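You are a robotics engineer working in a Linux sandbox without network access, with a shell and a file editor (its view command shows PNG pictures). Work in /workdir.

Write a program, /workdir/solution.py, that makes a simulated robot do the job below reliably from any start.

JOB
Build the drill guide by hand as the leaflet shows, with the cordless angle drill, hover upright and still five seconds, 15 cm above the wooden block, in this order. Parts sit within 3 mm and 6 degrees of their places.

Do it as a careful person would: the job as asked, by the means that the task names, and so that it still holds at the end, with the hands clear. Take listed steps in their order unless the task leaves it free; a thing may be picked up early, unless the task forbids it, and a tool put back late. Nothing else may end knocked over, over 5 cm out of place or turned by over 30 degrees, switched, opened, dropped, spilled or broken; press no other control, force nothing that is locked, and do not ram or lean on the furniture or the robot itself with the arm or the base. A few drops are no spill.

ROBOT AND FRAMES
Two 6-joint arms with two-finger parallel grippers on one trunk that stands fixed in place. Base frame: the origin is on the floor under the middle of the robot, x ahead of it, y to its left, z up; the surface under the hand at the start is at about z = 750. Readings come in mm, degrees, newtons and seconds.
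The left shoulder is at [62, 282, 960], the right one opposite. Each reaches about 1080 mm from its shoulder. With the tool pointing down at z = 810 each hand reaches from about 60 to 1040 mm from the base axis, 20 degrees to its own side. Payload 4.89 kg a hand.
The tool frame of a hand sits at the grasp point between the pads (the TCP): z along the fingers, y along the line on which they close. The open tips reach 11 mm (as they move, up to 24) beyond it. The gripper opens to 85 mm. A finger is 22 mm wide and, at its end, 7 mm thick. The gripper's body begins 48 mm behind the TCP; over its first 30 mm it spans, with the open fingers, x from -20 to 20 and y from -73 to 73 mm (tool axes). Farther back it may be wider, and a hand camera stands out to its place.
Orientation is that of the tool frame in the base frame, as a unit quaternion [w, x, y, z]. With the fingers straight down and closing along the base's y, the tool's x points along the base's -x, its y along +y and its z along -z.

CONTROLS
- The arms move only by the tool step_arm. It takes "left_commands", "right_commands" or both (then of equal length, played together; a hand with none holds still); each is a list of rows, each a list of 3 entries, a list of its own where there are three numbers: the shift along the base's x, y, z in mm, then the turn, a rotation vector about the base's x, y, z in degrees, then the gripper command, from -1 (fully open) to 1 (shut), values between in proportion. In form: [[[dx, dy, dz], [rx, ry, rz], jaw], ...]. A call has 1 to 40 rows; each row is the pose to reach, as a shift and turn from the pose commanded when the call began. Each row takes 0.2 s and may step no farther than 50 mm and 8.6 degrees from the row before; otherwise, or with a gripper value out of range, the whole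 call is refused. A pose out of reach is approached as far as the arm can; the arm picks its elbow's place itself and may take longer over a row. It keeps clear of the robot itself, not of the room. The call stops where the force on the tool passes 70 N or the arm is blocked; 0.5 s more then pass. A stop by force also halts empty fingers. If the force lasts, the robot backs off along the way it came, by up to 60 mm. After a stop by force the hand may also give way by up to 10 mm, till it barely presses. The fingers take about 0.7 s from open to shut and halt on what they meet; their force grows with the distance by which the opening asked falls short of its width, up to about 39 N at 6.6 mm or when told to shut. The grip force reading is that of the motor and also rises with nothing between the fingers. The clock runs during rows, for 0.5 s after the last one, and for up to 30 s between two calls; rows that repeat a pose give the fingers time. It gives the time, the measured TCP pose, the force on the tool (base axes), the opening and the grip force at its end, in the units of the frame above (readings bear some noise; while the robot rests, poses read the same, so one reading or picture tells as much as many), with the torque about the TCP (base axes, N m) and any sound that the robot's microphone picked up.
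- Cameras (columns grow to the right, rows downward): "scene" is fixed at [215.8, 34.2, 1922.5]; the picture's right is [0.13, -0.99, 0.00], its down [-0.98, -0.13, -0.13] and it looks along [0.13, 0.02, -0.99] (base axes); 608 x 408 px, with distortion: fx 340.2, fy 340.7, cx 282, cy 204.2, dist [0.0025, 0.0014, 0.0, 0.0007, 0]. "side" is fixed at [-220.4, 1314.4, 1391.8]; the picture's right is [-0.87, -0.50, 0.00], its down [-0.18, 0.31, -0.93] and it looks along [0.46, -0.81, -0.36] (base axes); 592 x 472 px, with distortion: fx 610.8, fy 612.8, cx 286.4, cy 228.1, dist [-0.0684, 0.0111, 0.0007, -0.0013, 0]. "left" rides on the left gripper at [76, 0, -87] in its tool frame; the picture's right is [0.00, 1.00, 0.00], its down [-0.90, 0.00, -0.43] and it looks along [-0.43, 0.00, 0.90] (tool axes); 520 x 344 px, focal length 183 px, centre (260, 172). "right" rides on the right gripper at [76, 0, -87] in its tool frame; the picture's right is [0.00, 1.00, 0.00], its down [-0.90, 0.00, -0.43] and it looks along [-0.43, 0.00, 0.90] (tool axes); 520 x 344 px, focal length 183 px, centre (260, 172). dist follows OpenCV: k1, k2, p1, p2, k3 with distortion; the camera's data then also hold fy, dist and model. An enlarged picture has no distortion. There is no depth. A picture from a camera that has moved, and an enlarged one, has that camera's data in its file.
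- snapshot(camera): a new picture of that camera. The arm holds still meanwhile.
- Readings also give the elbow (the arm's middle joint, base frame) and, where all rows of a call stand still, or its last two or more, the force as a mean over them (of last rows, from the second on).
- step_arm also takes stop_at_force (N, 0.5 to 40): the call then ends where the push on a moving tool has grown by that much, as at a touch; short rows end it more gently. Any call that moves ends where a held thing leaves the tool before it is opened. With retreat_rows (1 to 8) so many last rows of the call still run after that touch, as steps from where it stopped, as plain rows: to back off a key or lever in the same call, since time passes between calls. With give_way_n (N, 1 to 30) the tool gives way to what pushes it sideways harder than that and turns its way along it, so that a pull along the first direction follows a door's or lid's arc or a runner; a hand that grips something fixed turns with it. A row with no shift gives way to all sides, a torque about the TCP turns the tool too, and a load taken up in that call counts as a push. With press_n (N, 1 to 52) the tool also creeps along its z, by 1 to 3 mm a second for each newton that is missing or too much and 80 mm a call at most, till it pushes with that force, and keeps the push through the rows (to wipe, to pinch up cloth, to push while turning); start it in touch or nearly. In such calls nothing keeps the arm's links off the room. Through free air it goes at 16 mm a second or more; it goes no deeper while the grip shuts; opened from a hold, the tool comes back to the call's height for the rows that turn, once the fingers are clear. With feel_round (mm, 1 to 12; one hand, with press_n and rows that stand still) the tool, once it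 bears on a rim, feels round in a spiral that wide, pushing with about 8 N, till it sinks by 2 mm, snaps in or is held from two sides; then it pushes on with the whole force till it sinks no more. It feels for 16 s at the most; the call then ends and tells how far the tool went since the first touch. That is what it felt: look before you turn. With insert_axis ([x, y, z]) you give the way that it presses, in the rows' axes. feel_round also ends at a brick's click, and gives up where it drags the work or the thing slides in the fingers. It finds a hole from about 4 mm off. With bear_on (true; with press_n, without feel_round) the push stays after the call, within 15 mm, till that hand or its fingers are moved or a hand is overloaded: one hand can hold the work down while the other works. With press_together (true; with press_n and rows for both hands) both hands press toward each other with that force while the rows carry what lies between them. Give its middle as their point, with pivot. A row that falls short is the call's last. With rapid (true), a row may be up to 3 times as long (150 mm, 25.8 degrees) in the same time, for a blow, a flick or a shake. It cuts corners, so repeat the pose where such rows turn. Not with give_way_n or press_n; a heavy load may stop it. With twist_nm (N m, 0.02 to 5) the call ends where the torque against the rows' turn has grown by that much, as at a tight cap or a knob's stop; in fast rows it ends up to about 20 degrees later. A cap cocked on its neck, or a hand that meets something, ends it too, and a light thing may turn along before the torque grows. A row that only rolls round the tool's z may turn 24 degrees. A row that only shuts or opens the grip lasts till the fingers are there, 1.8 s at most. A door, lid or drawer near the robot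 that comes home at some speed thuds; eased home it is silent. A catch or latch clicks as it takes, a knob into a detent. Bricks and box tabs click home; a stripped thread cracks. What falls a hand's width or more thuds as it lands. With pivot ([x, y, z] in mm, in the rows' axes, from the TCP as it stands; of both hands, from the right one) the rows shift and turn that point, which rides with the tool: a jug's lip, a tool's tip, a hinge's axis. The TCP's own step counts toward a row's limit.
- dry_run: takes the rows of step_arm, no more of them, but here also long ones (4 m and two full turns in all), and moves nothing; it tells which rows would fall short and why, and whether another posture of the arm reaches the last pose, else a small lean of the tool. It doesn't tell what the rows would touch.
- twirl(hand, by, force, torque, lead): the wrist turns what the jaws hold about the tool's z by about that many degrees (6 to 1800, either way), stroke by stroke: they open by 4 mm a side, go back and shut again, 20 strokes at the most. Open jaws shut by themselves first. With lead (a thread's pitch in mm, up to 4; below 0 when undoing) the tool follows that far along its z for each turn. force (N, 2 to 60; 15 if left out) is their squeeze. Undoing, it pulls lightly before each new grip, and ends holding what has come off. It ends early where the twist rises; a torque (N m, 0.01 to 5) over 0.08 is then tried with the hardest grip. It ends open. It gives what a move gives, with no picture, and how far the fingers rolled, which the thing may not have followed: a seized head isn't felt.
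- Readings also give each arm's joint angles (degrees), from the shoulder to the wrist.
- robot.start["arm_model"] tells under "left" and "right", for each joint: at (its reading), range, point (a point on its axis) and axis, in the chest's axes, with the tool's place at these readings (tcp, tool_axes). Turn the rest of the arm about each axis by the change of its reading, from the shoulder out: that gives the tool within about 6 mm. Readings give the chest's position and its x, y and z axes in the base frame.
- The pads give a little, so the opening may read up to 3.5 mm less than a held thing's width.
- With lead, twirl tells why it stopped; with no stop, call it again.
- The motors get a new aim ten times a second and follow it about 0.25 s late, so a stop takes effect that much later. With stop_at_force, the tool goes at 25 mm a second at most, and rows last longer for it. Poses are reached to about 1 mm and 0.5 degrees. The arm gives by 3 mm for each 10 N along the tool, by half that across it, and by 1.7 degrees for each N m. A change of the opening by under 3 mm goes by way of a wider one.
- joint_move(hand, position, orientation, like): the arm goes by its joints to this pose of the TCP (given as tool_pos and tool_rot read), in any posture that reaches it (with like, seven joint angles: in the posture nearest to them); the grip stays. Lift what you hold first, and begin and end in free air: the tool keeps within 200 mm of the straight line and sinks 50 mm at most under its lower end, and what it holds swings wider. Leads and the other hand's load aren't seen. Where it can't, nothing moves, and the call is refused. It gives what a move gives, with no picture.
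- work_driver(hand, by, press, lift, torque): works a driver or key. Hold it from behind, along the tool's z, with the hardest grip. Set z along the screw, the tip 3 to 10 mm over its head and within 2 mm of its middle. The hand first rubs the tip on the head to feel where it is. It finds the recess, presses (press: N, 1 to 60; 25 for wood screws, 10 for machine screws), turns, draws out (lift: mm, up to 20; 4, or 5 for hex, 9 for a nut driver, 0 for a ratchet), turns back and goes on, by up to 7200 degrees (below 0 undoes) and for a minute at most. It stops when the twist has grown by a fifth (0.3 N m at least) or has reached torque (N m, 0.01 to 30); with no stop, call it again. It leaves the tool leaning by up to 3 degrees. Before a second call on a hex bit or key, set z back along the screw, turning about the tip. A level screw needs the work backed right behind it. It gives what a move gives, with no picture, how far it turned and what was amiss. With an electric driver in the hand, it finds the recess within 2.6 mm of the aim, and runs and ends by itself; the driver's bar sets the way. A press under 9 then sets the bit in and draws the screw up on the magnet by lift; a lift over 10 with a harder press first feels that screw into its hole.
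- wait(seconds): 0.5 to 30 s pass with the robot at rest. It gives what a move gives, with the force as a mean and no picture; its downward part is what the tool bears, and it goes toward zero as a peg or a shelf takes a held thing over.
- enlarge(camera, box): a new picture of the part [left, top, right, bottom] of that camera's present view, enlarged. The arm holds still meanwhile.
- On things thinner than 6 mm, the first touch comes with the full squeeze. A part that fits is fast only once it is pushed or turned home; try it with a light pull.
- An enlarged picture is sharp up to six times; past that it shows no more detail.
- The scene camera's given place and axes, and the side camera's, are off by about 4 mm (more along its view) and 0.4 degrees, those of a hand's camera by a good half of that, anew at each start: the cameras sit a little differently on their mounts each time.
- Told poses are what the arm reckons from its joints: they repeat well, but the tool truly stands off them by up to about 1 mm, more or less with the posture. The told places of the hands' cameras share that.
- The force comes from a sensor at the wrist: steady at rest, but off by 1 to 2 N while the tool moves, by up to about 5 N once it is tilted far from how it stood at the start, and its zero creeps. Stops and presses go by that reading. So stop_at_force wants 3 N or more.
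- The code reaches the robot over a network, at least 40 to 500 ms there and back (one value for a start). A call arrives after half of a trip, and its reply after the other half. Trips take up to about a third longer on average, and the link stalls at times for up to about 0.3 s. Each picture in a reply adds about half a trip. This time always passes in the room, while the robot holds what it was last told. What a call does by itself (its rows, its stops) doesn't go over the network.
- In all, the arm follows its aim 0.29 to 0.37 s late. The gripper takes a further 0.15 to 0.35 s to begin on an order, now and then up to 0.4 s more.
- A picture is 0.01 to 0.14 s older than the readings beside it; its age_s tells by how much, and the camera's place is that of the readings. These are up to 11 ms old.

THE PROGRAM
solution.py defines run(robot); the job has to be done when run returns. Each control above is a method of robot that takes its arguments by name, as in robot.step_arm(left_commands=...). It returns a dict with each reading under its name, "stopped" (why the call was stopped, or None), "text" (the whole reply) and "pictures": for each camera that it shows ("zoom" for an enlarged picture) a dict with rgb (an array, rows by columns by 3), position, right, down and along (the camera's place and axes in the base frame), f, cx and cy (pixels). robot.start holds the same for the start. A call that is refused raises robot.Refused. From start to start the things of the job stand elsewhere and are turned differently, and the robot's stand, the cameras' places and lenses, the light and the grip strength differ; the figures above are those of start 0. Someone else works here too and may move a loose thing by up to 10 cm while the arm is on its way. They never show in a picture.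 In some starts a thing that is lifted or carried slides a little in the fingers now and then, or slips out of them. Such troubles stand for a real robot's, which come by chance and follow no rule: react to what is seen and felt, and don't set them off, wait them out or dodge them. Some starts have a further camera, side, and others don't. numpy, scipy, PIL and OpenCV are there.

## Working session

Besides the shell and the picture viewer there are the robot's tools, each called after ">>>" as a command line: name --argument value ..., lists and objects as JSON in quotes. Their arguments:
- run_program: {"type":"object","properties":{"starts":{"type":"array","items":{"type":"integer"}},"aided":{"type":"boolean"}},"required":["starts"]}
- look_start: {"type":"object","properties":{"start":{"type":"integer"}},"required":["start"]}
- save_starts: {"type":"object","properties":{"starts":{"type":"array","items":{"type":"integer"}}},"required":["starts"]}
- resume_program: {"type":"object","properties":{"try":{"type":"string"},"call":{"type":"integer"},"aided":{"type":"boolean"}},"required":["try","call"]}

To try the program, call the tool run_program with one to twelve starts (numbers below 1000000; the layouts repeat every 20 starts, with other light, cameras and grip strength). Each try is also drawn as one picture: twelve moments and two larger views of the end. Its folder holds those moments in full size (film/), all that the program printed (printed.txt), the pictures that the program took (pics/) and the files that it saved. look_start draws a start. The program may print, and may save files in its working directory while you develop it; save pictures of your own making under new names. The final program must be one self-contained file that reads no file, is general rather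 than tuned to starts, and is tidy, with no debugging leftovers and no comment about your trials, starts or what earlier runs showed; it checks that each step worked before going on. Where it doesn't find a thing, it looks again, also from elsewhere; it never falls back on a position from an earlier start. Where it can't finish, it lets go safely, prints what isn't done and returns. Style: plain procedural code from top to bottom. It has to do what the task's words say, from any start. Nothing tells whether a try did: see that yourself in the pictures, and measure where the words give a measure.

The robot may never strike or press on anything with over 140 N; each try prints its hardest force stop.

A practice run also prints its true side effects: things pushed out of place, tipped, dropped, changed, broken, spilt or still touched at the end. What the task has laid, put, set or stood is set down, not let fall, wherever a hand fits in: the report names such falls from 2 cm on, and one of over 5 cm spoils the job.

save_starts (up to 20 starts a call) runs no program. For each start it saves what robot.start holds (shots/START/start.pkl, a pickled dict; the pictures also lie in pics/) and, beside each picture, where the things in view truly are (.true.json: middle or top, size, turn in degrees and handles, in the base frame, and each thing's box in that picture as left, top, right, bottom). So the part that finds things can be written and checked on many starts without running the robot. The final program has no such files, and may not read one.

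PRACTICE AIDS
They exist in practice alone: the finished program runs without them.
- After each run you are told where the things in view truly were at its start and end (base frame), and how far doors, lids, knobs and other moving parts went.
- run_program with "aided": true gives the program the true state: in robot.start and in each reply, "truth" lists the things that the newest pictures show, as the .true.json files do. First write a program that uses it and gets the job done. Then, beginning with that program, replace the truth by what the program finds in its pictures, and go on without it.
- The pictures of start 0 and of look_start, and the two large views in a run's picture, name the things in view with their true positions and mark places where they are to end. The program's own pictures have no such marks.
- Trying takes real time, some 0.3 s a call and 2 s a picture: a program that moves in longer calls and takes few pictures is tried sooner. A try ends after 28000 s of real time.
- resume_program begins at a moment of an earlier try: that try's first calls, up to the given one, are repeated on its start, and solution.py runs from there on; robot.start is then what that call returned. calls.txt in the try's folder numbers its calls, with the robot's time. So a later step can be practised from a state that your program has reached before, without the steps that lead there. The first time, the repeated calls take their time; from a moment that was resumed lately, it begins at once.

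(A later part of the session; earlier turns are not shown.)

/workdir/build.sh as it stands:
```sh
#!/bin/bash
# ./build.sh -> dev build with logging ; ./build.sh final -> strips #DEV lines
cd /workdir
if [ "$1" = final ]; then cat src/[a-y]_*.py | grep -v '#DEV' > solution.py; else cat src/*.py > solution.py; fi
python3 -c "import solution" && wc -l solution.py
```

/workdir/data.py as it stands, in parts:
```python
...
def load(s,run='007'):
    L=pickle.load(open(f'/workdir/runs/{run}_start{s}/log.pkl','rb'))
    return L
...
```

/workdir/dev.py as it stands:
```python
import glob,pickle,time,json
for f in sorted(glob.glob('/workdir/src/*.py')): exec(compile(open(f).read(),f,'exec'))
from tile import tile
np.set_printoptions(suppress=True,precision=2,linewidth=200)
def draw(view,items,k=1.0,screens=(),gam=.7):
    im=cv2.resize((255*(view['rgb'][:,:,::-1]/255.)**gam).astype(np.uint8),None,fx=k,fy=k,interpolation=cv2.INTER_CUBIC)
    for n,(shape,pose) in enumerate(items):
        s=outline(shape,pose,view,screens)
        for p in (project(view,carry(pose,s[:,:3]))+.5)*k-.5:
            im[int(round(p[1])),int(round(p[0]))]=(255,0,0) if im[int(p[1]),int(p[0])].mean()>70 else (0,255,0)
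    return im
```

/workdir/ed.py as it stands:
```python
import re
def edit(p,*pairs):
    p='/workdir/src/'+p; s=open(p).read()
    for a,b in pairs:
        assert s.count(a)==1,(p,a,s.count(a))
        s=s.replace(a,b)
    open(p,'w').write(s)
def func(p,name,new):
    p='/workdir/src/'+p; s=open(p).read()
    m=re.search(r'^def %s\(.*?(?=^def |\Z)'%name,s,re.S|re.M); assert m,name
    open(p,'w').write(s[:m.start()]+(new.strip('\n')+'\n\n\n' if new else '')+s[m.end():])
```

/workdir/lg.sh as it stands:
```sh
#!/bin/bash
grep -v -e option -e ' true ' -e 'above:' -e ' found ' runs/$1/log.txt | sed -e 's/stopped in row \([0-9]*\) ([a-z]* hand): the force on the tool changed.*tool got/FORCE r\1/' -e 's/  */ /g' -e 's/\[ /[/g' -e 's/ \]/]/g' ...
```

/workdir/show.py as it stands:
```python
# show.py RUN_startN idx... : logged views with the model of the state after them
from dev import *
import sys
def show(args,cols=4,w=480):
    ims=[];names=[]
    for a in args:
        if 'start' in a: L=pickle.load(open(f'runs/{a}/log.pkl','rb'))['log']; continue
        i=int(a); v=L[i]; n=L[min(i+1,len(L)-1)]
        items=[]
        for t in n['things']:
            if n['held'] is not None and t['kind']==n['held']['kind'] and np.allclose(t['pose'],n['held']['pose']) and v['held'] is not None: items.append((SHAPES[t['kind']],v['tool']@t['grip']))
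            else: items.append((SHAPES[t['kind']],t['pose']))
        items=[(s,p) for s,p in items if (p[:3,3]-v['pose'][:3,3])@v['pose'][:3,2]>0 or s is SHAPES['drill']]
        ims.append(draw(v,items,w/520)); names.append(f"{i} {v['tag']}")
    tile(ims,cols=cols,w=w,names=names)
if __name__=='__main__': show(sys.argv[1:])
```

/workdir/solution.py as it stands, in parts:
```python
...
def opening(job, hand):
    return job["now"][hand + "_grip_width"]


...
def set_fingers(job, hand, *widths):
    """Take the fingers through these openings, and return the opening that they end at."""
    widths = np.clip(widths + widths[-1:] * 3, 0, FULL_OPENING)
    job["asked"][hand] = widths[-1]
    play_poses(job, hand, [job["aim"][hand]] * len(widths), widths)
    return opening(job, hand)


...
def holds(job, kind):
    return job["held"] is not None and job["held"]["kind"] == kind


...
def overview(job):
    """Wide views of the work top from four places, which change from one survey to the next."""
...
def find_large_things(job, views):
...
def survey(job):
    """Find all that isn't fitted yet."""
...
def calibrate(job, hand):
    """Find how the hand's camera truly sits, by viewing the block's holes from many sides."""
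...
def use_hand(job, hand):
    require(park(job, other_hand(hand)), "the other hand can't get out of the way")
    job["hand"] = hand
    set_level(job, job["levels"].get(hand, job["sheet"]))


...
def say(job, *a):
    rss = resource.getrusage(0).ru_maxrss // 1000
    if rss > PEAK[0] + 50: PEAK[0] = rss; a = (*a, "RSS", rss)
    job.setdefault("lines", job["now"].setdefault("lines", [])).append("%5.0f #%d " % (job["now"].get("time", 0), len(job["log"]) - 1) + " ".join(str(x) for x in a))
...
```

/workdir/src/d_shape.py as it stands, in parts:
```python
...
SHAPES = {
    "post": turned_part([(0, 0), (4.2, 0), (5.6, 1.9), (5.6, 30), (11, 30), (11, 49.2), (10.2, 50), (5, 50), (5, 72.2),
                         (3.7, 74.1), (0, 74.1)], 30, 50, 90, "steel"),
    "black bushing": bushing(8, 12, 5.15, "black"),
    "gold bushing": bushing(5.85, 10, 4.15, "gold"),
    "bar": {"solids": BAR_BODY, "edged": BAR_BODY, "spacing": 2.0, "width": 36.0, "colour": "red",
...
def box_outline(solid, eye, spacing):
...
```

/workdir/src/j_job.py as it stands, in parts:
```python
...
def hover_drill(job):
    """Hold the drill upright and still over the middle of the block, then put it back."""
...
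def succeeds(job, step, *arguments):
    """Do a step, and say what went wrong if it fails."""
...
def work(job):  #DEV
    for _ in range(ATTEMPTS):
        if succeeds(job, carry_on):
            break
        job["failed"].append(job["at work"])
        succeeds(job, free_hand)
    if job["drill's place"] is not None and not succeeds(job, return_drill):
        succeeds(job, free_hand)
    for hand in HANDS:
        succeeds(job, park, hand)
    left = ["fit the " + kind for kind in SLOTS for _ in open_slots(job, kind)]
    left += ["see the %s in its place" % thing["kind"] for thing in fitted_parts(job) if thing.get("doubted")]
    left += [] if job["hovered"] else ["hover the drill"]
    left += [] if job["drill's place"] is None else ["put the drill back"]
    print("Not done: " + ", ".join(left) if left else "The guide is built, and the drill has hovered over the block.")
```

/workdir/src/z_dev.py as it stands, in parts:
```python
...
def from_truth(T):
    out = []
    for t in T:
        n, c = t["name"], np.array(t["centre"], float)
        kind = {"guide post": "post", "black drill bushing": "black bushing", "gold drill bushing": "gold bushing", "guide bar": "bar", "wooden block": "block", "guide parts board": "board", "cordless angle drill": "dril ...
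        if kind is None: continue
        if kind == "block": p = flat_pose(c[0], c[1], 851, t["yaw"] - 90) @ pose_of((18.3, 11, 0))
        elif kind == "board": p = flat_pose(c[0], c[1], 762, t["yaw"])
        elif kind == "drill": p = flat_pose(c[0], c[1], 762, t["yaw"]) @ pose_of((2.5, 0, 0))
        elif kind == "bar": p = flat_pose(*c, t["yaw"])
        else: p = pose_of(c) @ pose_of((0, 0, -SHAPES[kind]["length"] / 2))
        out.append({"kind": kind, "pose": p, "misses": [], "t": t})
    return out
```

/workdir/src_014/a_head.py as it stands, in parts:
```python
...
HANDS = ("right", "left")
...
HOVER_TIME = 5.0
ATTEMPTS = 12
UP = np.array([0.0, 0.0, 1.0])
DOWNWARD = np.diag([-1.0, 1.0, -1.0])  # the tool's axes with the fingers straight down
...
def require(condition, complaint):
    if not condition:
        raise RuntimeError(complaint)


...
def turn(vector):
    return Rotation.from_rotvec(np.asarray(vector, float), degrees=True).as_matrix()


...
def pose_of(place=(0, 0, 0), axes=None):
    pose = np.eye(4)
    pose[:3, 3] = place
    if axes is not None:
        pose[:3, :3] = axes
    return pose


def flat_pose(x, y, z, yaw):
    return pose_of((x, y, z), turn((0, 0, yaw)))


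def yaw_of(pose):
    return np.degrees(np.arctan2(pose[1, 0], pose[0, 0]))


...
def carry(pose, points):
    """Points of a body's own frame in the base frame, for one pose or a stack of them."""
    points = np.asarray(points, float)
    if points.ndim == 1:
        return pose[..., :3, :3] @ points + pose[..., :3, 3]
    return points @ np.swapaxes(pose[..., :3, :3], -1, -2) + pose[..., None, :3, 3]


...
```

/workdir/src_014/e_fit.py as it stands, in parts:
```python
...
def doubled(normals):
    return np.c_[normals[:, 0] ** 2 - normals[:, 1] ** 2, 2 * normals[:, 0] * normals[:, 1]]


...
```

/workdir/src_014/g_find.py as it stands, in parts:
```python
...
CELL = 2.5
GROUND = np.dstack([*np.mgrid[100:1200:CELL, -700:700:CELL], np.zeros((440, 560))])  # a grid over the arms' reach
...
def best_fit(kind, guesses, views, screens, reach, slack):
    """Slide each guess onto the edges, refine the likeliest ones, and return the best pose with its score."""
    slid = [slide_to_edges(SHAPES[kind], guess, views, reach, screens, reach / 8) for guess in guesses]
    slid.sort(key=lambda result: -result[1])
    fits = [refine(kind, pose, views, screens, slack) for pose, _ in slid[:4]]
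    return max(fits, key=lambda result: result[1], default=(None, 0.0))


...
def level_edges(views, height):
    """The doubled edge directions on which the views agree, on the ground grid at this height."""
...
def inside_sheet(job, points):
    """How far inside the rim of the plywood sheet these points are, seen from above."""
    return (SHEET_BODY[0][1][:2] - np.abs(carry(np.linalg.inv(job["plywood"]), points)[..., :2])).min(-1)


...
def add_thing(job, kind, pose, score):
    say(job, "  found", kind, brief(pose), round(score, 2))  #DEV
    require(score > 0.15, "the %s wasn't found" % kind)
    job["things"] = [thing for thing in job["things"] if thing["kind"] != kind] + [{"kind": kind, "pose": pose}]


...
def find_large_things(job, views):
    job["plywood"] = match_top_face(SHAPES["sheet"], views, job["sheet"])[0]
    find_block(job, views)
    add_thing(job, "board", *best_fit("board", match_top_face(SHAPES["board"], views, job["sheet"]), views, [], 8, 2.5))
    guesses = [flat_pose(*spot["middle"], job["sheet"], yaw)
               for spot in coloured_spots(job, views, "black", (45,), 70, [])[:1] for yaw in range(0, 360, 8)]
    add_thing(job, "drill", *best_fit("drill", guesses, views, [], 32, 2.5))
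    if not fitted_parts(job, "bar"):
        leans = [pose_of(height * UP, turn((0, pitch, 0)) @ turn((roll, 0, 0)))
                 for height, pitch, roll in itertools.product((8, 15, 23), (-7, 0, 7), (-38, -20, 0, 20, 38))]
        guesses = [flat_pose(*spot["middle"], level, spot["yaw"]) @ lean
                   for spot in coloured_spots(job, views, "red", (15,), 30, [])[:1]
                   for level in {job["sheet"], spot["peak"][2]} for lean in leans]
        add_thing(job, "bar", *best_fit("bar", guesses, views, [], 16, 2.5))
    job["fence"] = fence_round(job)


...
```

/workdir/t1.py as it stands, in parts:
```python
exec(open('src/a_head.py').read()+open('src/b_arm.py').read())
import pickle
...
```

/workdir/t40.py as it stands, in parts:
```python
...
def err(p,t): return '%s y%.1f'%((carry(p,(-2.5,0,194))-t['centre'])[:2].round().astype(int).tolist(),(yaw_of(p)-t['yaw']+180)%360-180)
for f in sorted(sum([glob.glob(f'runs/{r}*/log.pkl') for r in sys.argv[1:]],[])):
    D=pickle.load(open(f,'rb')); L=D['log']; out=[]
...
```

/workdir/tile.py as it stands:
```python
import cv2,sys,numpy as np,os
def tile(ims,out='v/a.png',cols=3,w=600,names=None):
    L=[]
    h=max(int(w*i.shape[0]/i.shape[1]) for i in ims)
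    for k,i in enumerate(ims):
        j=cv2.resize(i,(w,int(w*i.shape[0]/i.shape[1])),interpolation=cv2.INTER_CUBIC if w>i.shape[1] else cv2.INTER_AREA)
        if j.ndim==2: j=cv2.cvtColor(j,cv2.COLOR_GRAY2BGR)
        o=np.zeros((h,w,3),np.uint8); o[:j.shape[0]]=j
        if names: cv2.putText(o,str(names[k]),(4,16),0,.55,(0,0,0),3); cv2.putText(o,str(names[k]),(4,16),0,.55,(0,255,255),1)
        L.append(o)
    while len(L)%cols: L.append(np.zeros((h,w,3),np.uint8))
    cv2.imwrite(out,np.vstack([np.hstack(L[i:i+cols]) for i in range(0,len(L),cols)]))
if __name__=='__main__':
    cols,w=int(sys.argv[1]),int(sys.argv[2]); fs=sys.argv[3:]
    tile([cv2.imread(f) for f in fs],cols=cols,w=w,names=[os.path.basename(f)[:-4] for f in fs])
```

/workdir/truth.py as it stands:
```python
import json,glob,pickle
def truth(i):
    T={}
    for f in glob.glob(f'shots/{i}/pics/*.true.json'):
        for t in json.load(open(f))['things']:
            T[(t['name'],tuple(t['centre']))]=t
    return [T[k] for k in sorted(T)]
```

```bash
cd /workdir && ./lg.sh 018_start80 | grep -v " spot " | sed -n '1,/take bar/p' | cut -c1-150; grep -B6 "board wasn" runs/018_start78/log.txt | cut -c1-150
```

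```text
 52 #12 cal right 6 [-0.87 1.58 1.27 0.35 0.32 -0. 573.66 219.59 851.56 0.21] 0.3 0.11
 95 #19 cal left 7 [-0.3 0.34 -4.22 -0.05 -0.11 0.17 574.15 220.31 850.27 0.09] 0.34 0.13
 140 #35 loose post (471.0 -91.6 773.3 y-12.5 l89.9) 0.61 was (471.5 -91.4 772.2 y-10.7 l86.1)
 140 #35 take post right z [-0.49 0.11 -0.87] in part [0.87 0. -0.5] w 22 gap 8 cost 6.29 to -2
 148 #36 pre 0.42
 156 #36 width 21.3 23.9 [-0.9, -1.6, -0.9]
 156 #37 held [-0. -0.2 -0.3 -0. 0.2 0.1] 0.45 0.45 
 160 #37 stop: stopped in row 8 (right hand): the held thing left the tool; the commanded pose is now the measured one [0.8 0.1] [-0.5, -1.0, -1.2]
 160 #37 TROUBLE the post slipped out
 205 #53 loose post (487.8 -59.6 773.5 y-16.5 l90.0) 0.49 was (488.3 -58.9 773.6 y-16.7 l90.3)
 205 #53 take post right z [-0.48 0.14 -0.87] in part [0.87 0. -0.5] w 22 gap 8 cost 4.63 to -2
 213 #54 pre 0.34
 221 #54 width 22.1 23.2 [0.5, -1.9, -1.6]
 221 #55 held [-0. 0.4 -0.1 0.1 0.1 -0.2] 0.43 0.43 
 224 #55 stop: stopped in row 8 (right hand): the held thing left the tool; the commanded pose is now the measured one [1.2 0.2] [0.5, -1.5, -1.1]
 224 #55 TROUBLE the post slipped out
 270 #71 loose post (491.0 -61.4 773.8 y-16.6 l90.1) 0.48 was (491.3 -58.8 774.9 y-16.8 l90.5)
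 270 #71 take post right z [-0.48 0.14 -0.86] in part [0.87 0. -0.5] w 22 gap 8 cost 4.68 to -2
 278 #72 pre 0.34
 286 #72 width 21.3 23.6 [-0.2, -1.7, -0.9]
 286 #73 held [-0.3 0.1 -0. -0. -0.1 0.1] 0.41 0.42 
 289 #74 held [-0. -0.1 -0. 0.1 0. -0.1] 0.78 0.78 
 292 #74 stop: stopped in row 10 (right hand): the held thing left the tool; the commanded pose is now the measured one [123. 28.6] [-0.3, -1.9, -0.3]
 292 #74 TROUBLE the post slipped out
 346 #104 loose post (504.1 -13.9 773.2 y-22.2 l89.8) 0.49 was (503.0 -15.7 773.9 y-22.3 l88.6)
 346 #104 take post right z [-0.65 0.27 -0.71] in part [0.71 0. -0.71] w 22 gap 8 cost 4.69 to -2
 356 #105 pre 0.33
 364 #105 width 21.6 23.6 [-0.4, -1.7, -0.7]
 364 #106 held [-0.2 0.2 -0.2 -0.2 0.1 0.3] 0.37 0.46 
 366 #107 held [0.1 1.3 -0.2 -0.9 0.3 0.8] 0.75 0.74 
 372 #108 seat block [0.61 -0.68 0.02] 0.89
 378 #109 held [0. 0.1 -0. -0.1 0. 0.1] 0.69 0.69 
 384 #109 stop: FORCE r16 [3.8 0.3] [0.4, -0.8, 0.8]
 384 #109 down: miss [0. 0.17 -0.21] [0.4, -0.8, 0.8] before -0.8
 389 #110 sits post [0.32 0.21 -0.1] 0.1 0.62
 400 #112 loose post (610.8 62.1 762.6) 0.68 was (609.8 62.4 762.4)
 400 #112 take post right z [0.26 -0. -0.97] in part [0.26 0. -0.97] w 22 gap 8 cost 1.75 to 2
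 413 #113 pre 0.69
 419 #113 width 21.3 24.2 [-1.4, -0.3, 0.5]
 419 #114 held [0.1 0.5 -0.1 0.1 0.2 -0.] 0.59 0.59 
 422 #115 held [0. 0. -0. -0. 0. 0.] 0.67 0.67 
 426 #115 SOUND heard thud
 426 #115 stop: stopped in row 10 (right hand): the held thing left the tool; the commanded pose is now the measured one [0.2 0.3] [0.1, -0.9, -1.0]
 426 #115 TROUBLE the post slipped out
 476 #143 loose drill (728.0 11.2 762.5 y-64.9 l0.0) 0.57 was (727.9 12.3 762.6 y-65.0 l0.0)
 476 #143 take drill right z [0.78 0.37 -0.5] in part [0. 0.87 -0.5] w 50.0 gap 16 cost 9.48 to (780.0 -140.0 762.6 y-100.0 l0.0)
 489 #145 pre drill 0.66 0.66
 496 #145 width 50.7 24.5 [0.1, -3.1, 1.1]
 496 #146 held [0.5 -0.9 -0.4 0.3 0.3 -0.2] 0.55 0.58
 499 #148 held [0.3 -0.1 -0.2 0.6 -0.7 0.4] 0.49 0.52
 502 #150 held [-0.7 0.2 0.8 -0.3 0.5 -0.3] 0.56 0.55
 508 #151 stop: FORCE r9 [11.8 0.3] [1.8, 0.2, -7.3]
 508 #151 down: miss [0.48 0.78 -0.21] [1.8, 0.2, -7.3] before -13.1
 530 #153 loose post (624.5 156.9 772.5 y-39.1 l90.1) 0.6 was (624.9 156.6 769.2 y-42.3 l83.9)
 530 #153 shove post (624.5 156.9 772.5 y-39.1 l90.1) [-25.94 -15.07 0.] [-0. 0.42 -0.91]
 603 #167 loose post (611.9 150.5 771.9 y-48.3 l90.0) 0.61 was (611.3 150.4 772.3 y-48.2 l89.6)
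 603 #167 take post left z [-0.33 0.37 -0.87] in part [0.87 0. -0.5] w 22 gap 8 cost 5.31 to 2
 611 #168 pre 0.6
 617 #168 width 21.3 24.1 [-0.6, 1.3, 1.3]
 617 #169 held [-0. -0.1 -0.2 0. 0.1 -0.] 0.70 0.70 
 621 #169 stop: stopped in row 8 (left hand): the held thing left the tool; the commanded pose is now the measured one [0.2 0.4] [-0.5, 0.5, 1.0]
 621 #169 TROUBLE the post slipped out
 674 #183 loose post (634.0 153.1 772.4 y-48.7 l90.2) 0.6 was (633.6 153.2 772.5 y-48.6 l89.8)
 674 #183 take post left z [-0.33 0.38 -0.86] in part [0.87 0. -0.5] w 22 gap 8 cost 5.61 to 2
 681 #184 pre 0.6
 689 #184 width 22.1 24.7 [-0.6, 0.8, 1.0]
 689 #185 held [-0.1 -0. 0. 0. -0.2 -0.] 0.69 0.69 
 691 #186 held [-0. 0.1 -0. -0. -0.1 0.] 0.78 0.77 
 695 #187 seat block [0.53 0.32 0.01] 0.93 RSS 360
 704 #188 held [-0.1 -1.1 0. 0.6 -0.1 -1.] 0.68 0.68 
 710 #188 stop: FORCE r17 [3.8 0.3] [-1.2, 0.9, 0.6]
 710 #188 down: miss [-0.2 -0.09 -0.2] [-1.2, 0.9, 0.6] before -1.2
 715 #189 sits post [-0.31 -0.13 0.06] 0.1 0.6
 725 #191 loose bar (322.5 -182.6 778.5 y62.9 l6.0) 0.83 was (323.2 -184.5 778.0 y62.9 l5.4)
 725 #191 take bar left z [-0. 0.1 -0.99] in part [-0. 0. -1.] w 36.0 gap 7 cost 0.44 to 0
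   15 #5   found block (587.0 162.6 851.0 y1.3 l0.0) 0.48 RSS 166
   15 #5   found board (723.0 -259.9 762.0 y0.1 l0.0) 0.15
   15 #5 TROUBLE the board wasn't found
```

```bash
cd /workdir && cat > t41.py <<'E'
import glob,re,sys,numpy as np,collections
C=collections.Counter()
for f in sorted(sum([glob.glob(f'runs/{r}*/log.txt') for r in sys.argv[1:]],[])):
    out=[];cur=None;force=[]
    for l in open(f):
        m=re.search(r'take (\w+).* in part \[(.*?)\]',l)
        if m: cur=m[1][:3]+str(round(np.degrees(np.arccos(min(1,abs(float(m[2].split()[2])))))/5)*5)+('L' if lying else ''); n=0; C[cur,'n']+=1
        m=re.search(r'loose .* l([\d.]+)\) \S+ was',l)
        if m: lying=float(m[1])>45
        m=re.search(r'width \S+ (\S+)',l)
        if m: force.append(float(m[1]))
        m=re.search(r'held \[(.*?)\]',l)
        if m:
            d=np.array(m[1].split(),float); n+=1
            if np.linalg.norm(d[:3])>2.5 and n>1: out.append('%s~%.0f/%.0f@%d'%(cur,np.linalg.norm(d[:3]),np.linalg.norm(d[3:]),n)); C[cur,'slide']+=1
        if 'slipped out' in l: out.append('%sOUT@%d'%(cur,n+1)); C[cur,'out']+=1
        elif 'TROUBLE' in l: out.append('['+l.split('TROUBLE ')[1].strip()[4:22]+']')
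    print(f[5:-8].replace('start',''),'%.0fN'%np.median(force or [0]),' '.join(out))
print(' '.join('%s:%d/%d/%d'%(k,C[k,'n'],C[k,'slide'],C[k,'out']) for k in sorted({k for k,_ in C})))
E
python3 t41.py 010 011 013 018
```

```text
010_11 23N pos30~5/3@3 bar0~4/0@3 bla0OUT@2
010_13 23N [and can get at the] [and can get at the] [and can get at the] [and can get at the] [and can get at the] [and can get at the]
010_4 23N 
010_42 25N [black bushing isn']
010_58 32N [and can get at the] [and can get at the] [and can get at the] [and can get at the] [and can get at the] [and can get at the]
010_6 32N [black bushing isn']
011_13 23N 
011_43 28N 
011_47 43N 
011_48 33N 
011_49 26N 
011_52 33N dri60~3/2@2
011_54 29N [fingers met someth] bar0~4/0@3 bla0OUT@3 dri60~6/4@4
011_55 40N [post isn't where i] [post isn't where i] [post isn't where i] [post isn't where i] [post isn't where i] [post isn't where i]
011_56 33N 
011_57 42N dri60~3/2@2
011_58 33N [fingers missed the] gol15~5/2@2
011_59 27N [black bushing has ] dri60~4/4@4
013_54 29N bla0OUT@3
013_55 39N 
013_57 41N [gold bushing isn't]
013_60 37N bar0OUT@2 [fingers missed the] gol60LOUT@3 dri60~6/0@3
013_61 20N 
013_64 28N bar0~3/0@3 gol0OUT@3 dri60~6/0@3
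013_66 34N pos0OUT@3 dri60~7/0@4
013_68 23N gol0OUT@3
013_70 42N 
013_71 28N pos15OUT@2 gol0~3/0@3
013_73 32N pos0OUT@2
018_114 26N gol0OUT@3 dri60~4/0@3
018_116 32N gol0OUT@2
018_60 38N pos60L~4/5@3 pos15OUT@2 dri60~4/1@3
018_64 27N [fingers missed the] gol0OUT@2 gol0OUT@3 dri60~5/2@5
018_65 25N 
018_66 34N pos45L~4/5@3 dri60~3/0@3
018_74 32N 
018_78 42N [board wasn't found] pos15OUT@2 bar0~3/0@3
018_80 24N pos60LOUT@2 pos60LOUT@2 pos60LOUT@3 pos15OUT@3 pos60LOUT@2
018_82 31N 
018_86 34N 
018_91 26N pos15OUT@2 pos15~14/1@2 gol75LOUT@3 dri60~3/1@3 dri60~7/3@6
bar0:31/4/1 bar10:8/0/0 bar20:2/0/0 bla0:39/0/3 bla15:6/0/0 dri60:44/13/0 gol0:48/1/6 gol15:26/1/0 gol30:4/0/0 gol60L:4/0/1 gol75L:5/0/1 gol85:1/0/0 pos0:55/0/2 pos15:21/1/5 pos30:3/1/0 pos45L:5/1/0 pos60L:7/1/4 pos75L:4/0/0
```

```bash
cd /workdir && for k in board block bar drill; do echo $k $(grep -h "found $k" runs/01[138]_*/log.txt | sed 's/ RSS.*//' | awk '{print $NF}' | sort -n | awk '{a[NR]=$1} END{print NR":",a[1],a[2],a[3],a[4],a[5],a[6],"..",a[int(NR/2)],a[NR]}'); done; grep "found board" runs/018_start78/log.txt; python3 show.py 018_start78 2 3 4 5
```

```text
board 105: 0.15 0.22 0.24 0.25 0.38 0.4 .. 0.61 0.72
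block 80: 0.44 0.45 0.45 0.46 0.46 0.46 .. 0.54 0.73
bar 89: 0.58 0.59 0.6 0.61 0.61 0.61 .. 0.66 0.74
drill 104: 0.44 0.46 0.47 0.47 0.47 0.47 .. 0.53 0.7
   15 #5   found board (723.0 -259.9 762.0 y0.1 l0.0) 0.15
   38 #9   found board (332.5 -61.0 762.0 y-90.1 l0.0) 0.59
  143 #27   found board (333.0 -60.3 761.1 y-90.4 l0.0) 0.57
  282 #53   found board (333.8 -60.7 761.1 y-90.4 l0.0) 0.57
```

View /workdir/v/a.png

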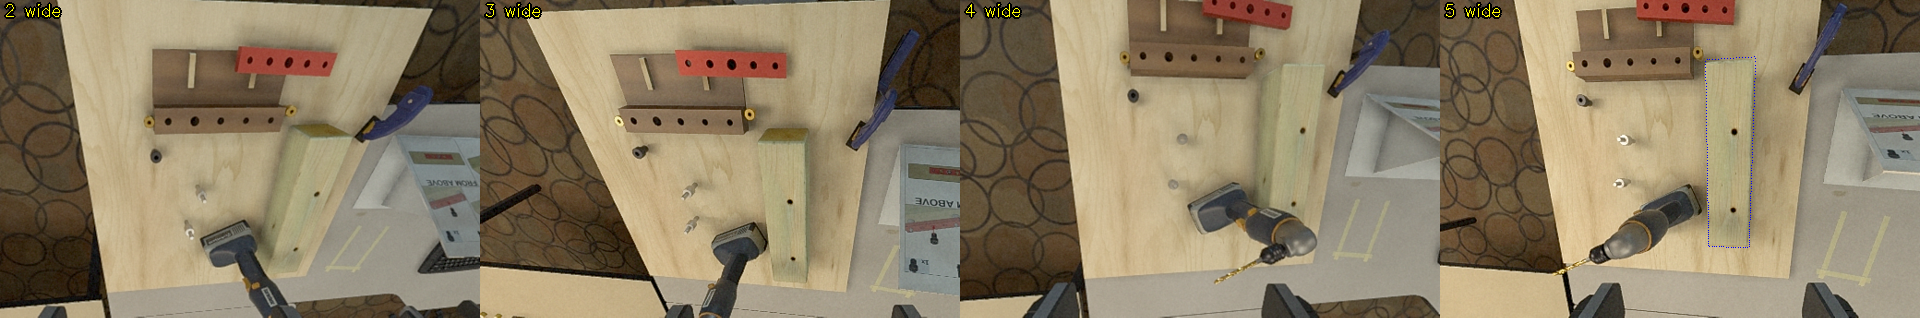

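```bash
cd /workdir && grep "found board" runs/0[01]*_*/log.txt | sed 's/ RSS.*//' | awk '$NF<0.45' | sed 's/  */ /g' | cut -c6-100; grep -n "match_top_face" src/*.py t*.py | cut -c1-120
```

```text
008_start1/log.txt: 476 #73 found board (381.9 -9.7 761.2 y-90.9 l0.0) 0.44
008_start13/log.txt: 13 #5 found board (333.5 -12.2 762.0 y-90.1 l0.0) 0.42
008_start5/log.txt: 101 #21 found board (819.2 -474.2 760.3 y-134.9 l0.0) 0.28
008_start5/log.txt: 286 #53 found board (819.9 -470.5 760.3 y45.2 l0.0) 0.33
008_start6/log.txt: 207 #43 found board (382.8 -208.3 760.2 y0.2 l0.0) 0.28
008_start6/log.txt: 259 #65 found board (322.7 -150.5 760.2 y-89.9 l0.0) 0.32
010_start13/log.txt: 13 #5 found board (333.1 -12.2 762.0 y-90.0 l0.0) 0.44
010_start13/log.txt: 115 #23 found board (332.7 -10.4 761.1 y-89.4 l0.0) 0.42
010_start13/log.txt: 257 #55 found board (333.7 -10.4 761.7 y-89.7 l0.0) 0.44
010_start4/log.txt: 12 #5 found board (385.1 -159.2 762.0 y-90.0 l0.0) 0.38
010_start4/log.txt: 107 #23 found board (382.2 -160.1 760.9 y-90.2 l0.0) 0.43
010_start58/log.txt: 12 #5 found board (332.1 -60.9 762.0 y-90.3 l0.0) 0.44
010_start58/log.txt: 106 #23 found board (332.6 -61.2 760.9 y-90.4 l0.0) 0.44
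011_start13/log.txt: 13 #5 found board (333.6 -12.1 762.0 y-90.0 l0.0) 0.44
011_start43/log.txt: 14 #5 found board (385.6 -209.6 762.0 y-89.7 l0.0) 0.41
011_start49/log.txt: 15 #5 found board (382.6 -59.2 762.0 y-90.2 l0.0) 0.41
011_start49/log.txt: 131 #23 found board (383.4 -58.4 761.6 y-90.3 l0.0) 0.4
011_start57/log.txt: 12 #5 found board (383.6 -10.0 762.0 y-90.1 l0.0) 0.38
011_start58/log.txt: 12 #5 found board (332.0 -61.0 762.0 y-90.3 l0.0) 0.42
013_start64/log.txt: 13 #5 found board (383.9 -349.1 762.0 y180.0 l0.0) 0.25
018_start64/log.txt: 13 #5 found board (384.0 -349.3 762.0 y-180.0 l0.0) 0.24
018_start78/log.txt: 15 #5 found board (723.0 -259.9 762.0 y0.1 l0.0) 0.15
018_start91/log.txt: 12 #5 found board (730.5 93.4 762.0 y-179.9 l0.0) 0.22
src/g_find.py:97:def match_top_face(shape, views, height):
src/g_find.py:207:    guesses = match_top_face(SHAPES["block"], views, job["sheet"] + BLOCK_HEIGHT)
src/g_find.py:221:    job["plywood"] = match_top_face(SHAPES["sheet"], views, job["sheet"])[0]
src/g_find.py:223:    add_thing(job, "board", *best_fit("board", match_top_face(SHAPES["board"], views, job["sheet"]), v
```

```bash
cd /workdir && python3 - <<'E'
from ed import *
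func('g_find.py','match_top_face','''
def match_top_face(shape, views, height, count=1):
    """Level poses at this height, each both ways round, at which a box's top face best matches the views' edges."""
    face = shape["edged"][0]
    middle = carry(face[0], face[1] * UP)
    samples = np.concatenate(box_outline(face, middle + 1000 * UP, CELL)) - np.r_[middle, 0, 0, 0]
    half = int(np.linalg.norm(face[1][:2]) / CELL) + 2
    field = cv2.GaussianBlur(level_edges(views, height + middle[2]), (0, 0), 0.5 + half / 100)
    best, yaws, poses = np.zeros(GROUND.shape[:2]), np.zeros(GROUND.shape[:2]), []
    for yaw in range(0, 180, 2):
        spin, kernel = turn((0, 0, yaw)).T, np.zeros((2 * half + 1, 2 * half + 1, 2), np.float32)
        cells = np.round(samples[:, :3] @ spin / CELL).astype(int) + half
        np.add.at(kernel, (cells[:, 0], cells[:, 1]), -doubled(samples[:, 3:] @ spin))
        merit = sum(cv2.filter2D(field[..., i], -1, kernel[..., i], borderType=cv2.BORDER_CONSTANT) for i in (0, 1))
        best, yaws = np.maximum(merit, best), np.where(merit > best, yaw, yaws)
    for _ in range(count):
        peak = np.unravel_index(best.argmax(), best.shape)
        poses += [flat_pose(*GROUND[peak][:2], height + middle[2], yaws[peak] + flip) @ pose_of(-middle)
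                  for flip in (0, 180)]
        best[np.linalg.norm(GROUND - GROUND[peak], axis=-1) < half * CELL / 2] = 0
    return poses
''')
edit('g_find.py',('''    add_thing(job, "board", *best_fit("board", match_top_face(SHAPES["board"], views, job["sheet"]), views, [], 8, 2.5))
''','''    guesses = match_top_face(SHAPES["board"], views, job["sheet"], 8)
    add_thing(job, "board", *best_fit("board", guesses, views, [], 16, 2.5))
'''),('require(score > 0.15, "the %s','require(score > 0.3 - 0.02 * len(job["failed"]), "the %s'))
E
cat > t42.py <<'E'
from dev import *
import sys
for f in sorted(sum([glob.glob(f'runs/{r}*/log.pkl') for r in sys.argv[1:]],[])):
    D=pickle.load(open(f,'rb')); L=D['log']; out=[]
    W=[v for v in L if v['tag']=='wide']; del L; D['log']=[]
    for k in range(0,min(len(W),12),4):
        views=W[k:k+4]; T={t['name']:t for v in views for t in v['truth'] or []}; h=views[0]['sheet']
        if 'guide parts board' not in T: continue
        t=T['guide parts board']; g=match_top_face(SHAPES['board'],views,h,8); p,s=best_fit('board',g,views,[],16,2.5)
        rank=np.argmin([np.linalg.norm(q[:2,3]-t['centre'][:2]) for q in g])//2
        e=np.linalg.norm(p[:2,3]-t['centre'][:2]); a=abs((yaw_of(p)-t['yaw']+180)%360-180)
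        o='r%d %.2f'%(rank,s)+(' BAD %.0f %.0f'%(e,a) if e>6 or a>3 else '')
        for n,kind,hh in (('plywood sheet','sheet',h),('wooden block','block',h+89)):
            if n in T:
                q=match_top_face(SHAPES[kind],views,hh)[0]; e=np.linalg.norm(carry(q,SHAPES[kind]['solids'][0][0][:3,3])[:2]-T[n]['centre'][:2])
                if e>8: o+=' %s BAD %.0f'%(kind,e)
        out.append(o)
        for v in views:
            for key in [key for key in v if key in('edges','tones') or isinstance(key,tuple)]: del v[key]
    print(f[5:-8].replace('start',''),','.join(out),end=' | ',flush=True)
E
(OMP_NUM_THREADS=1 timeout 570 python3 t42.py 008 013 > /tmp/a1 & OMP_NUM_THREADS=1 timeout 570 python3 t42.py 018 011 > /tmp/a2; wait); cat /tmp/a1 /tmp/a2
```

```text
008_0  | 008_1  | 008_11 r0 0.71 | 008_13 r0 0.64,r0 0.72 | 008_5 r0 0.60 | 008_6  | 013_54  | 013_55  | 013_57  | 013_60  | 013_61  | 013_64  | 013_66 r0 0.65 | 013_68 r0 0.65 | 013_70  | 013_71  | 013_73  | 011_13  | 011_43  | 011_47  | 011_48  | 011_49  | 011_52 r0 0.69 | 011_54  | 011_55  | 011_56  | 011_57  | 011_58  | 011_59  | 018_114  | 018_116  | 018_60  | 018_64  | 018_65 r0 0.60 | 018_66 r0 0.64 | 018_74  | 018_78  | 018_80  | 018_82  | 018_86  | 018_91  | 
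```

```bash
cd /workdir && python3 - <<'E'
s=open('t42.py').read()
s=s.replace("import sys\n","import sys\nfrom truth import truth\n").replace("T={t['name']:t for v in views for t in v['truth'] or []}","T={t['name']:t for t in truth(int(f.split('start')[1][:-8])%20)}")
open('t42.py','w').write(s)
E
(OMP_NUM_THREADS=1 timeout 570 python3 t42.py 008 013 > /tmp/a1 & OMP_NUM_THREADS=1 timeout 570 python3 t42.py 018 011 > /tmp/a2; wait); cat /tmp/a1 /tmp/a2
```

```text
008_0 r0 0.58,r0 0.68 | 008_1 r0 0.62,r0 0.63,r0 0.65 | 008_11 r0 0.65,r0 0.65,r0 0.71 | 008_13 r0 0.61,r0 0.64,r0 0.72 | 008_5 r0 0.60,r1 0.63,r0 0.63 block BAD 8 | 008_6 r0 0.62,r0 0.63,r1 0.63 | 013_54 r0 0.65,r0 0.62,r0 0.64 | 013_55 r0 0.61,r0 0.62 | 013_57 r0 0.53,r0 0.63,r0 0.70 | 013_60 r0 0.61,r0 0.61,r0 0.60 | 013_61 r0 0.63,r0 0.64 | 013_64  | 013_66 r0 0.65,r0 0.65,r0 0.63 | 013_68 r0 0.65,r0 0.65,r0 0.70 | 013_70 r0 0.71,r0 0.72 | 013_71 r0 0.64,r0 0.66,r0 0.63 | 013_73 r0 0.63,r0 0.62,r0 0.62 | 011_13 r0 0.62,r0 0.61 | 011_43 r0 0.57,r0 0.59 | 011_47 r0 0.59,r0 0.60 | 011_48 r0 0.65,r0 0.64 | 011_49 r0 0.58,r0 0.59 | 011_52 r0 0.69,r0 0.69 | 011_54 r0 0.65,r0 0.62,r0 0.63 | 011_55 r0 0.61,r0 0.62,r0 0.60 | 011_56  | 011_57 r0 0.53,r0 0.63 | 011_58  | 011_59 r0 0.72,r0 0.73,r0 0.71 | 018_114 r0 0.69,r0 0.67,r0 0.72 | 018_116  | 018_60 r0 0.61,r0 0.61,r0 0.61 | 018_64  | 018_65 r0 0.60,r0 0.66 | 018_66 r0 0.64,r0 0.65 | 018_74 r0 0.66,r0 0.65 | 018_78  | 018_80 r0 0.64,r0 0.64,r0 0.63 | 018_82 r0 0.70,r0 0.70 | 018_86 r0 0.59,r0 0.59 | 018_91 r2 0.62,r0 0.66,r0 0.64 | 
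```

```bash
cd /workdir && cat > t43.py <<'E'
from dev import *
import sys
from truth import truth
for f in sorted(sum([glob.glob(f'runs/{r}*/log.pkl') for r in sys.argv[1:]],[])):
    D=pickle.load(open(f,'rb')); L=D['log']; out=[]
    W=[v for v in L if v['tag']=='wide']; del L; D['log']=[]; T={t['name']:t for t in truth(int(f.split('start')[1][:-8])%20)}
    for k in list(range(0,len(W)-3,4))[-2:]:
        views=W[k:k+4]; h=views[0]['sheet']; t=T['wooden block']; S=SHAPES['block']
        g=match_top_face(S,views,h+89,3); p,s=best_fit('block',g,views,[],8,2.5)
        e=[np.linalg.norm(carry(q,S['solids'][0][0][:3,3])[:2]-t['centre'][:2]) for q in (g[0],p)]
        out.append('%.0f>%.0f %.2f/%.2f'%(*e,s,best_fit('block',g[2:],views,[],8,2.5)[1]))
        if 'guide parts board' not in T:
            p,s=best_fit('board',match_top_face(SHAPES['board'],W[:4],762,8),W[:4],[],16,2.5); out[-1]+=' B%s %.2f'%(p[:2,3].round(),s); T['guide parts board']=1
    print(f[5:-8].replace('start',''),','.join(out).replace('0.','.'),end=' | ',flush=True)
E
(OMP_NUM_THREADS=1 timeout 570 python3 t43.py 008 013 > /tmp/a1 & OMP_NUM_THREADS=1 timeout 570 python3 t43.py 018 > /tmp/a2; wait); cat /tmp/a1 /tmp/a2
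```

```text
008_0 3>4 .49/.33,1>2 .57/.36 | 008_1 1>4 .66/.41,1>5 .64/.38 | 008_11 1>4 .68/.39,1>3 .58/.39 | 008_13 2>3 .51/.35,2>3 .58/.35 | 008_5 3>5 .64/.42,8>4 .59/.41 | 008_6 2>527 .65/.65,2>5 .55/.34 | 013_54 1>4 .59/.36,1>3 .48/.25 | 013_55 2>3 .60/.41,2>2 .62/.38 | 013_57 2>5 .54/.41,2>5 .49/.25 | 013_60 3>4 .43/.24,3>5 .41/.28 | 013_61 2>8 .46/.30,3>7 .59/.44 | 013_64 1>4 .49/.33 B[ 385. -158.] .60,1>4 .47/.32 | 013_66 1>5 .55/.30,1>4 .58/.37 | 013_68 4>7 .56/.38,2>7 .53/.28 | 013_70 2>3 .53/.36,1>5 .63/.44 | 013_71 3>5 .48/.29,1>4 .46/.32 | 013_73 0>3 .59/.37,4>4 .60/.38 | 018_114 1>3 .48/.29,2>4 .53/.26 | 018_116 2>7 .50/.32 B[ 336. -108.] .70,2>5 .50/.27 | 018_60 3>5 .55/.35,2>4 .47/.30 | 018_64 1>4 .52/.26 B[ 385. -158.] .60,3>5 .49/.32 | 018_65 3>2 .54/.41,2>4 .56/.39 | 018_66 1>3 .51/.31,4>4 .55/.30 | 018_74 1>3 .55/.40,1>1 .51/.36 | 018_78 3>5 .46/.26 B[332. -61.] .58,3>6 .48/.29 | 018_80 1>3 .57/.34,1>3 .47/.30 | 018_82 1>3 .60/.39,2>5 .62/.43 | 018_86 5>4 .49/.31,4>4 .57/.37 | 018_91 2>4 .52/.39,2>4 .58/.34 | 
```

```bash
cd /workdir && python3 - <<'E'
from ed import *
edit('a_head.py',('ATTEMPTS = 12\n','ATTEMPTS = 25\nPATIENCE = 10  # failed attempts in a row with no part fitted\n'))
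edit('j_job.py',('''        if succeeds(job, carry_on):
            break
''','''        if len(job["failed"]) >= PATIENCE or succeeds(job, carry_on):
            break
'''))
E
cat > hook_loose.py <<'E'

_move=move_straight
def move_straight(job,hand,goal,step=40.,**o):
    if holds(job,'drill') and step==10 and not o and not job.get('loosened'):
        job['loosened']=True
        set_fingers(job,hand,56,50.5)
        r=_move(job,hand,goal,step); say(job,'loose lift',opening(job,hand),job['now'][hand+'_gripper_force'],job['now'][hand+'_force'])
        set_fingers(job,hand,0); return r
    return _move(job,hand,goal,step,**o)
def carry_on(job):
    if len(job["levels"]) < len(HANDS): find_large_things(job, overview(job))
    for hand in HANDS:
        if hand not in job["levels"]: use_hand(job, hand); calibrate(job, hand)
    survey(job); hover_drill(job)
ATTEMPTS=2
E
./build.sh && cat hook_loose.py >> solution.py
```

```text
1912 solution.py
```

>>> run_program --starts '[116,65,47,61]' --aided true

```text
start 116: the program ran to its end; ended at 237 s after 111 calls; force stops 0; side effects: none; picture: runs/019_start116/film.png
truly, at the start (base frame, mm): guide post middle [548.0, -105.0, 799.0], turned 8.0 degrees; guide post middle [402.0, 43.0, 799.0], turned -157.0 degrees; guide bar middle [300.0, -110.0, 785.0], turned -90.0 degrees; gold drill bushing middle [591.0, -74.0, 779.0], turned 146.0 degrees; black drill bushing middle [421.0, -48.0, 779.0], turned 98.0 degrees; gold drill bushing middle [509.0, -104.0, 779.0], turned 76.0 degrees; cordless angle drill middle [678.0, -38.0, 956.0], turned -65.0 degrees; wooden block middle [506.0, 158.0, 806.0], turned 90.0 degrees; gold drill bit middle [705.0, -95.0, 1074.0], turned -36.0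 degrees; drill chuck middle [687.0, -56.0, 1074.0], turned to -0.0 degrees (shut 0.0, open 360.0); drill direction switch middle [675.0, -30.0, 974.0], slid to -0.0 (shut -5.0, open 5.0); drill trigger middle [680.0, -42.0, 941.0], slid to -0.0 (shut 0.0, open 7.0); bar clamp middle [374.0, 255.0, 681.0], turned 152.0 degrees; guide parts board middle [335.0, -110.0, 781.0], turned -90.0 degrees; plywood sheet middle [532.0, -59.0, 756.0], turned 90.0 degrees
truly, at the end (base frame, mm): guide post middle [548.0, -105.0, 799.0], turned 8.0 degrees; guide post middle [402.0, 43.0, 799.0], turned -157.0 degrees; guide bar middle [300.0, -110.0, 785.0], turned -90.0 degrees; gold drill bushing middle [591.0, -74.0, 779.0], turned 146.0 degrees; black drill bushing middle [421.0, -48.0, 779.0], turned 98.0 degrees; gold drill bushing middle [509.0, -104.0, 779.0], turned 76.0 degrees; cordless angle drill middle [678.0, -43.0, 956.0], turned -62.0 degrees; wooden block middle [506.0, 158.0, 806.0], turned 90.0 degrees; drill guide leaflet middle [531.0, 558.0, 883.0], turned -96.0 degrees
truly, parts that move: drill chuck turns from 0 (shut) to 360 (open) degrees: -0 at the start, -0 to -0 on the way, 0 at the end; drill direction switch slides from -5 (shut) to 5 (open) mm: -0 at the start, -0 to -0 on the way, 0 at the end; drill trigger slides from 0 (shut) to 7 (open) mm: -0 at the start, -0 to 0.3 on the way, -0 at the end; sliding clamp jaw slides from 0 (shut) to 135 (open) mm: 41.7 at the start, 41.7 to 41.7 on the way, 41.7 at the end
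Not done: fit the post, fit the post, fit the bar, fit the black bushing, fit the gold bushing, fit the gold bushing

start 65: the program ran to its end; ended at 312 s after 130 calls; force stops 0; side effects: none; picture: runs/019_start65/film.png
truly, at the start (base frame, mm): guide post middle [660.0, 98.0, 799.0], turned -29.0 degrees; guide post middle [628.0, -69.0, 799.0], turned 177.0 degrees; guide bar middle [374.0, 22.0, 776.0], turned -142.0 degrees; gold drill bushing middle [711.0, -9.0, 779.0], turned 172.0 degrees; black drill bushing middle [721.0, 85.0, 779.0], turned -109.0 degrees; gold drill bushing middle [739.0, -62.0, 779.0], turned 90.0 degrees; cordless angle drill middle [806.0, -153.0, 956.0], turned -110.0 degrees; wooden block middle [823.0, 107.0, 806.0], turned 45.0 degrees; gold drill bit middle [785.0, -212.0, 1074.0], turned -80.0 degrees; drill chuck middle [800.0, -172.0, 1074.0], turned to -0.0 degrees (shut 0.0, open 360.0); drill direction switch middle [809.0, -145.0, 974.0], slid to -0.0 (shut -5.0, open 5.0); drill trigger middle [805.0, -157.0, 941.0], slid to -0.0 (shut 0.0, open 7.0); guide parts board middle [513.0, 39.0, 781.0], turned -135.0 degrees
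truly, at the end (base frame, mm): guide post middle [660.0, 98.0, 799.0], turned -29.0 degrees; guide post middle [628.0, -69.0, 799.0], turned 177.0 degrees; guide bar middle [374.0, 22.0, 776.0], turned -142.0 degrees; gold drill bushing middle [711.0, -9.0, 779.0], turned 172.0 degrees; black drill bushing middle [721.0, 85.0, 779.0], turned -109.0 degrees; gold drill bushing middle [739.0, -62.0, 779.0], turned 90.0 degrees; cordless angle drill middle [981.0, -211.0, 791.0], turned -97.0 degrees; wooden block middle [823.0, 107.0, 806.0], turned 45.0 degrees
truly, parts that move: drill chuck turns from 0 (shut) to 360 (open) degrees: -0 at the start, -0 to -0 on the way, 0 at the end; drill direction switch slides from -5 (shut) to 5 (open) mm: -0 at the start, -5 to -0 on the way, -5 at the end; drill trigger slides from 0 (shut) to 7 (open) mm: -0 at the start, -0 to 0.2 on the way, -0 at the end; sliding clamp jaw slides from 0 (shut) to 135 (open) mm: 41.7 at the start, 41.7 to 41.7 on the way, 41.7 at the end; clamp release button slides from 0 (shut) to 5 (open) mm: -0 at the start, -0 to -0 on the way, -0 at the end; clamp pump lever turns from 0 (shut) to 19 (open) degrees: -0 at the start, -0 to -0 on the way, -0 at the end
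Trouble: the drill isn't seen where it was put back
Trouble: the drill wasn't found
Not done: fit the post, fit the post, fit the bar, fit the black bushing, fit the gold bushing, fit the gold bushing

start 47: the program ran to its end; ended at 298 s after 97 calls; force stops 0; side effects: pack is still touched; picture: runs/019_start47/film.png
truly, at the start (base frame, mm): guide post middle [569.0, -184.0, 799.0], turned -144.0 degrees; guide post middle [498.0, -71.0, 799.0], turned 80.0 degrees; guide bar middle [337.0, -13.0, 784.0], turned 119.0 degrees; gold drill bushing middle [534.0, -16.0, 779.0], turned -21.0 degrees; black drill bushing middle [527.0, 110.0, 779.0], turned 16.0 degrees; gold drill bushing middle [669.0, -93.0, 779.0], turned 54.0 degrees; cordless angle drill middle [728.0, 12.0, 956.0], turned -65.0 degrees; wooden block middle [556.0, 208.0, 806.0], turned 90.0 degrees; gold drill bit middle [755.0, -45.0, 1074.0], turned -35.0 degrees; drill chuck middle [737.0, -6.0, 1074.0], turned to -0.0 degrees (shut 0.0, open 360.0); drill direction switch middle [725.0, 20.0, 974.0], slid to -0.0 (shut -5.0, open 5.0); drill trigger middle [730.0, 8.0, 941.0], slid to -0.0 (shut 0.0, open 7.0); bar clamp middle [424.0, 305.0, 681.0], turned 152.0 degrees; plywood sheet middle [582.0, -9.0, 756.0], turned 90.0 degrees; guide parts board middle [385.0, -60.0, 781.0], turned -90.0 degrees; two amp-hour battery pack middle [729.0, 10.0, 798.0], turned -65.0 degrees
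truly, at the end (base frame, mm): guide post middle [569.0, -184.0, 799.0], turned -144.0 degrees; guide post middle [498.0, -71.0, 799.0], turned 80.0 degrees; guide bar middle [337.0, -13.0, 784.0], turned 119.0 degrees; gold drill bushing middle [534.0, -16.0, 779.0], turned -21.0 degrees; black drill bushing middle [527.0, 110.0, 779.0], turned 16.0 degrees; gold drill bushing middle [669.0, -93.0, 779.0], turned 54.0 degrees; cordless angle drill middle [347.0, 176.0, 852.0], turned -49.0 degrees; wooden block middle [558.0, 208.0, 806.0], turned 90.0 degrees; drill guide leaflet middle [559.0, 580.0, 883.0], turned -85.0 degrees
truly, parts that move: drill chuck turns from 0 (shut) to 360 (open) degrees: -0 at the start, -0 to -0 on the way, 0 at the end; drill direction switch slides from -5 (shut) to 5 (open) mm: -0 at the start, -5 to -0 on the way, -5 at the end; drill trigger slides from 0 (shut) to 7 (open) mm: -0 at the start, -0 to 0.2 on the way, -0 at the end; sliding clamp jaw slides from 0 (shut) to 135 (open) mm: 41.7 at the start, 41.7 to 41.7 on the way, 41.7 at the end; clamp pump lever turns from 0 (shut) to 19 (open) degrees: -0 at the start, -0 to -0 on the way, -0 at the end
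Trouble: the drill didn't get over the block
Trouble: there is no clear way to set the drill down
Trouble: the drill wasn't found
Not done: fit the post, fit the post, fit the bar, fit the black bushing, fit the gold bushing, fit the gold bushing, hover the drill

start 61: the program ran to its end; ended at 369 s after 161 calls; force stops 0; side effects: none; picture: runs/019_start61/film.png
truly, at the start (base frame, mm): guide post middle [561.0, -54.0, 799.0], turned -66.0 degrees; guide post middle [672.0, 175.0, 799.0], turned 5.0 degrees; guide bar middle [319.0, 108.0, 777.0], turned -102.0 degrees; gold drill bushing middle [474.0, -104.0, 779.0], turned 36.0 degrees; black drill bushing middle [521.0, 65.0, 779.0], turned -179.0 degrees; gold drill bushing middle [596.0, 175.0, 779.0], turned 91.0 degrees; cordless angle drill middle [728.0, 62.0, 956.0], turned -65.0 degrees; wooden block middle [556.0, 258.0, 806.0], turned 90.0 degrees; gold drill bit middle [755.0, 5.0, 1074.0], turned -36.0 degrees; drill chuck middle [737.0, 44.0, 1074.0], turned to -0.0 degrees (shut 0.0, open 360.0); drill direction switch middle [725.0, 70.0, 974.0], slid to -0.0 (shut -5.0, open 5.0); drill trigger middle [730.0, 58.0, 941.0], slid to -0.0 (shut 0.0, open 7.0); bar clamp middle [424.0, 355.0, 681.0], turned 152.0 degrees; guide parts board middle [385.0, -10.0, 781.0], turned -90.0 degrees; plywood sheet middle [582.0, 41.0, 756.0], turned 90.0 degrees
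truly, at the end (base frame, mm): guide post middle [561.0, -54.0, 799.0], turned -66.0 degrees; guide post middle [672.0, 175.0, 799.0], turned 5.0 degrees; guide bar middle [319.0, 108.0, 776.0], turned -103.0 degrees; gold drill bushing middle [474.0, -104.0, 779.0], turned 36.0 degrees; black drill bushing middle [521.0, 65.0, 779.0], turned -179.0 degrees; gold drill bushing middle [596.0, 175.0, 779.0], turned 91.0 degrees; cordless angle drill middle [694.0, 22.0, 956.0], turned -84.0 degrees; wooden block middle [556.0, 258.0, 806.0], turned 90.0 degrees
truly, parts that move: drill chuck turns from 0 (shut) to 360 (open) degrees: -0 at the start, -0 to -0 on the way, 0 at the end; drill direction switch slides from -5 (shut) to 5 (open) mm: -0 at the start, -0 to -0 on the way, 0 at the end; drill trigger slides from 0 (shut) to 7 (open) mm: -0 at the start, -0 to 0.3 on the way, -0 at the end; sliding clamp jaw slides from 0 (shut) to 135 (open) mm: 41.7 at the start, 41.7 to 41.7 on the way, 41.7 at the end
Trouble: the drill isn't seen where it was put back
Not done: fit the post, fit the post, fit the bar, fit the black bushing, fit the gold bushing, fit the gold bushing
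```

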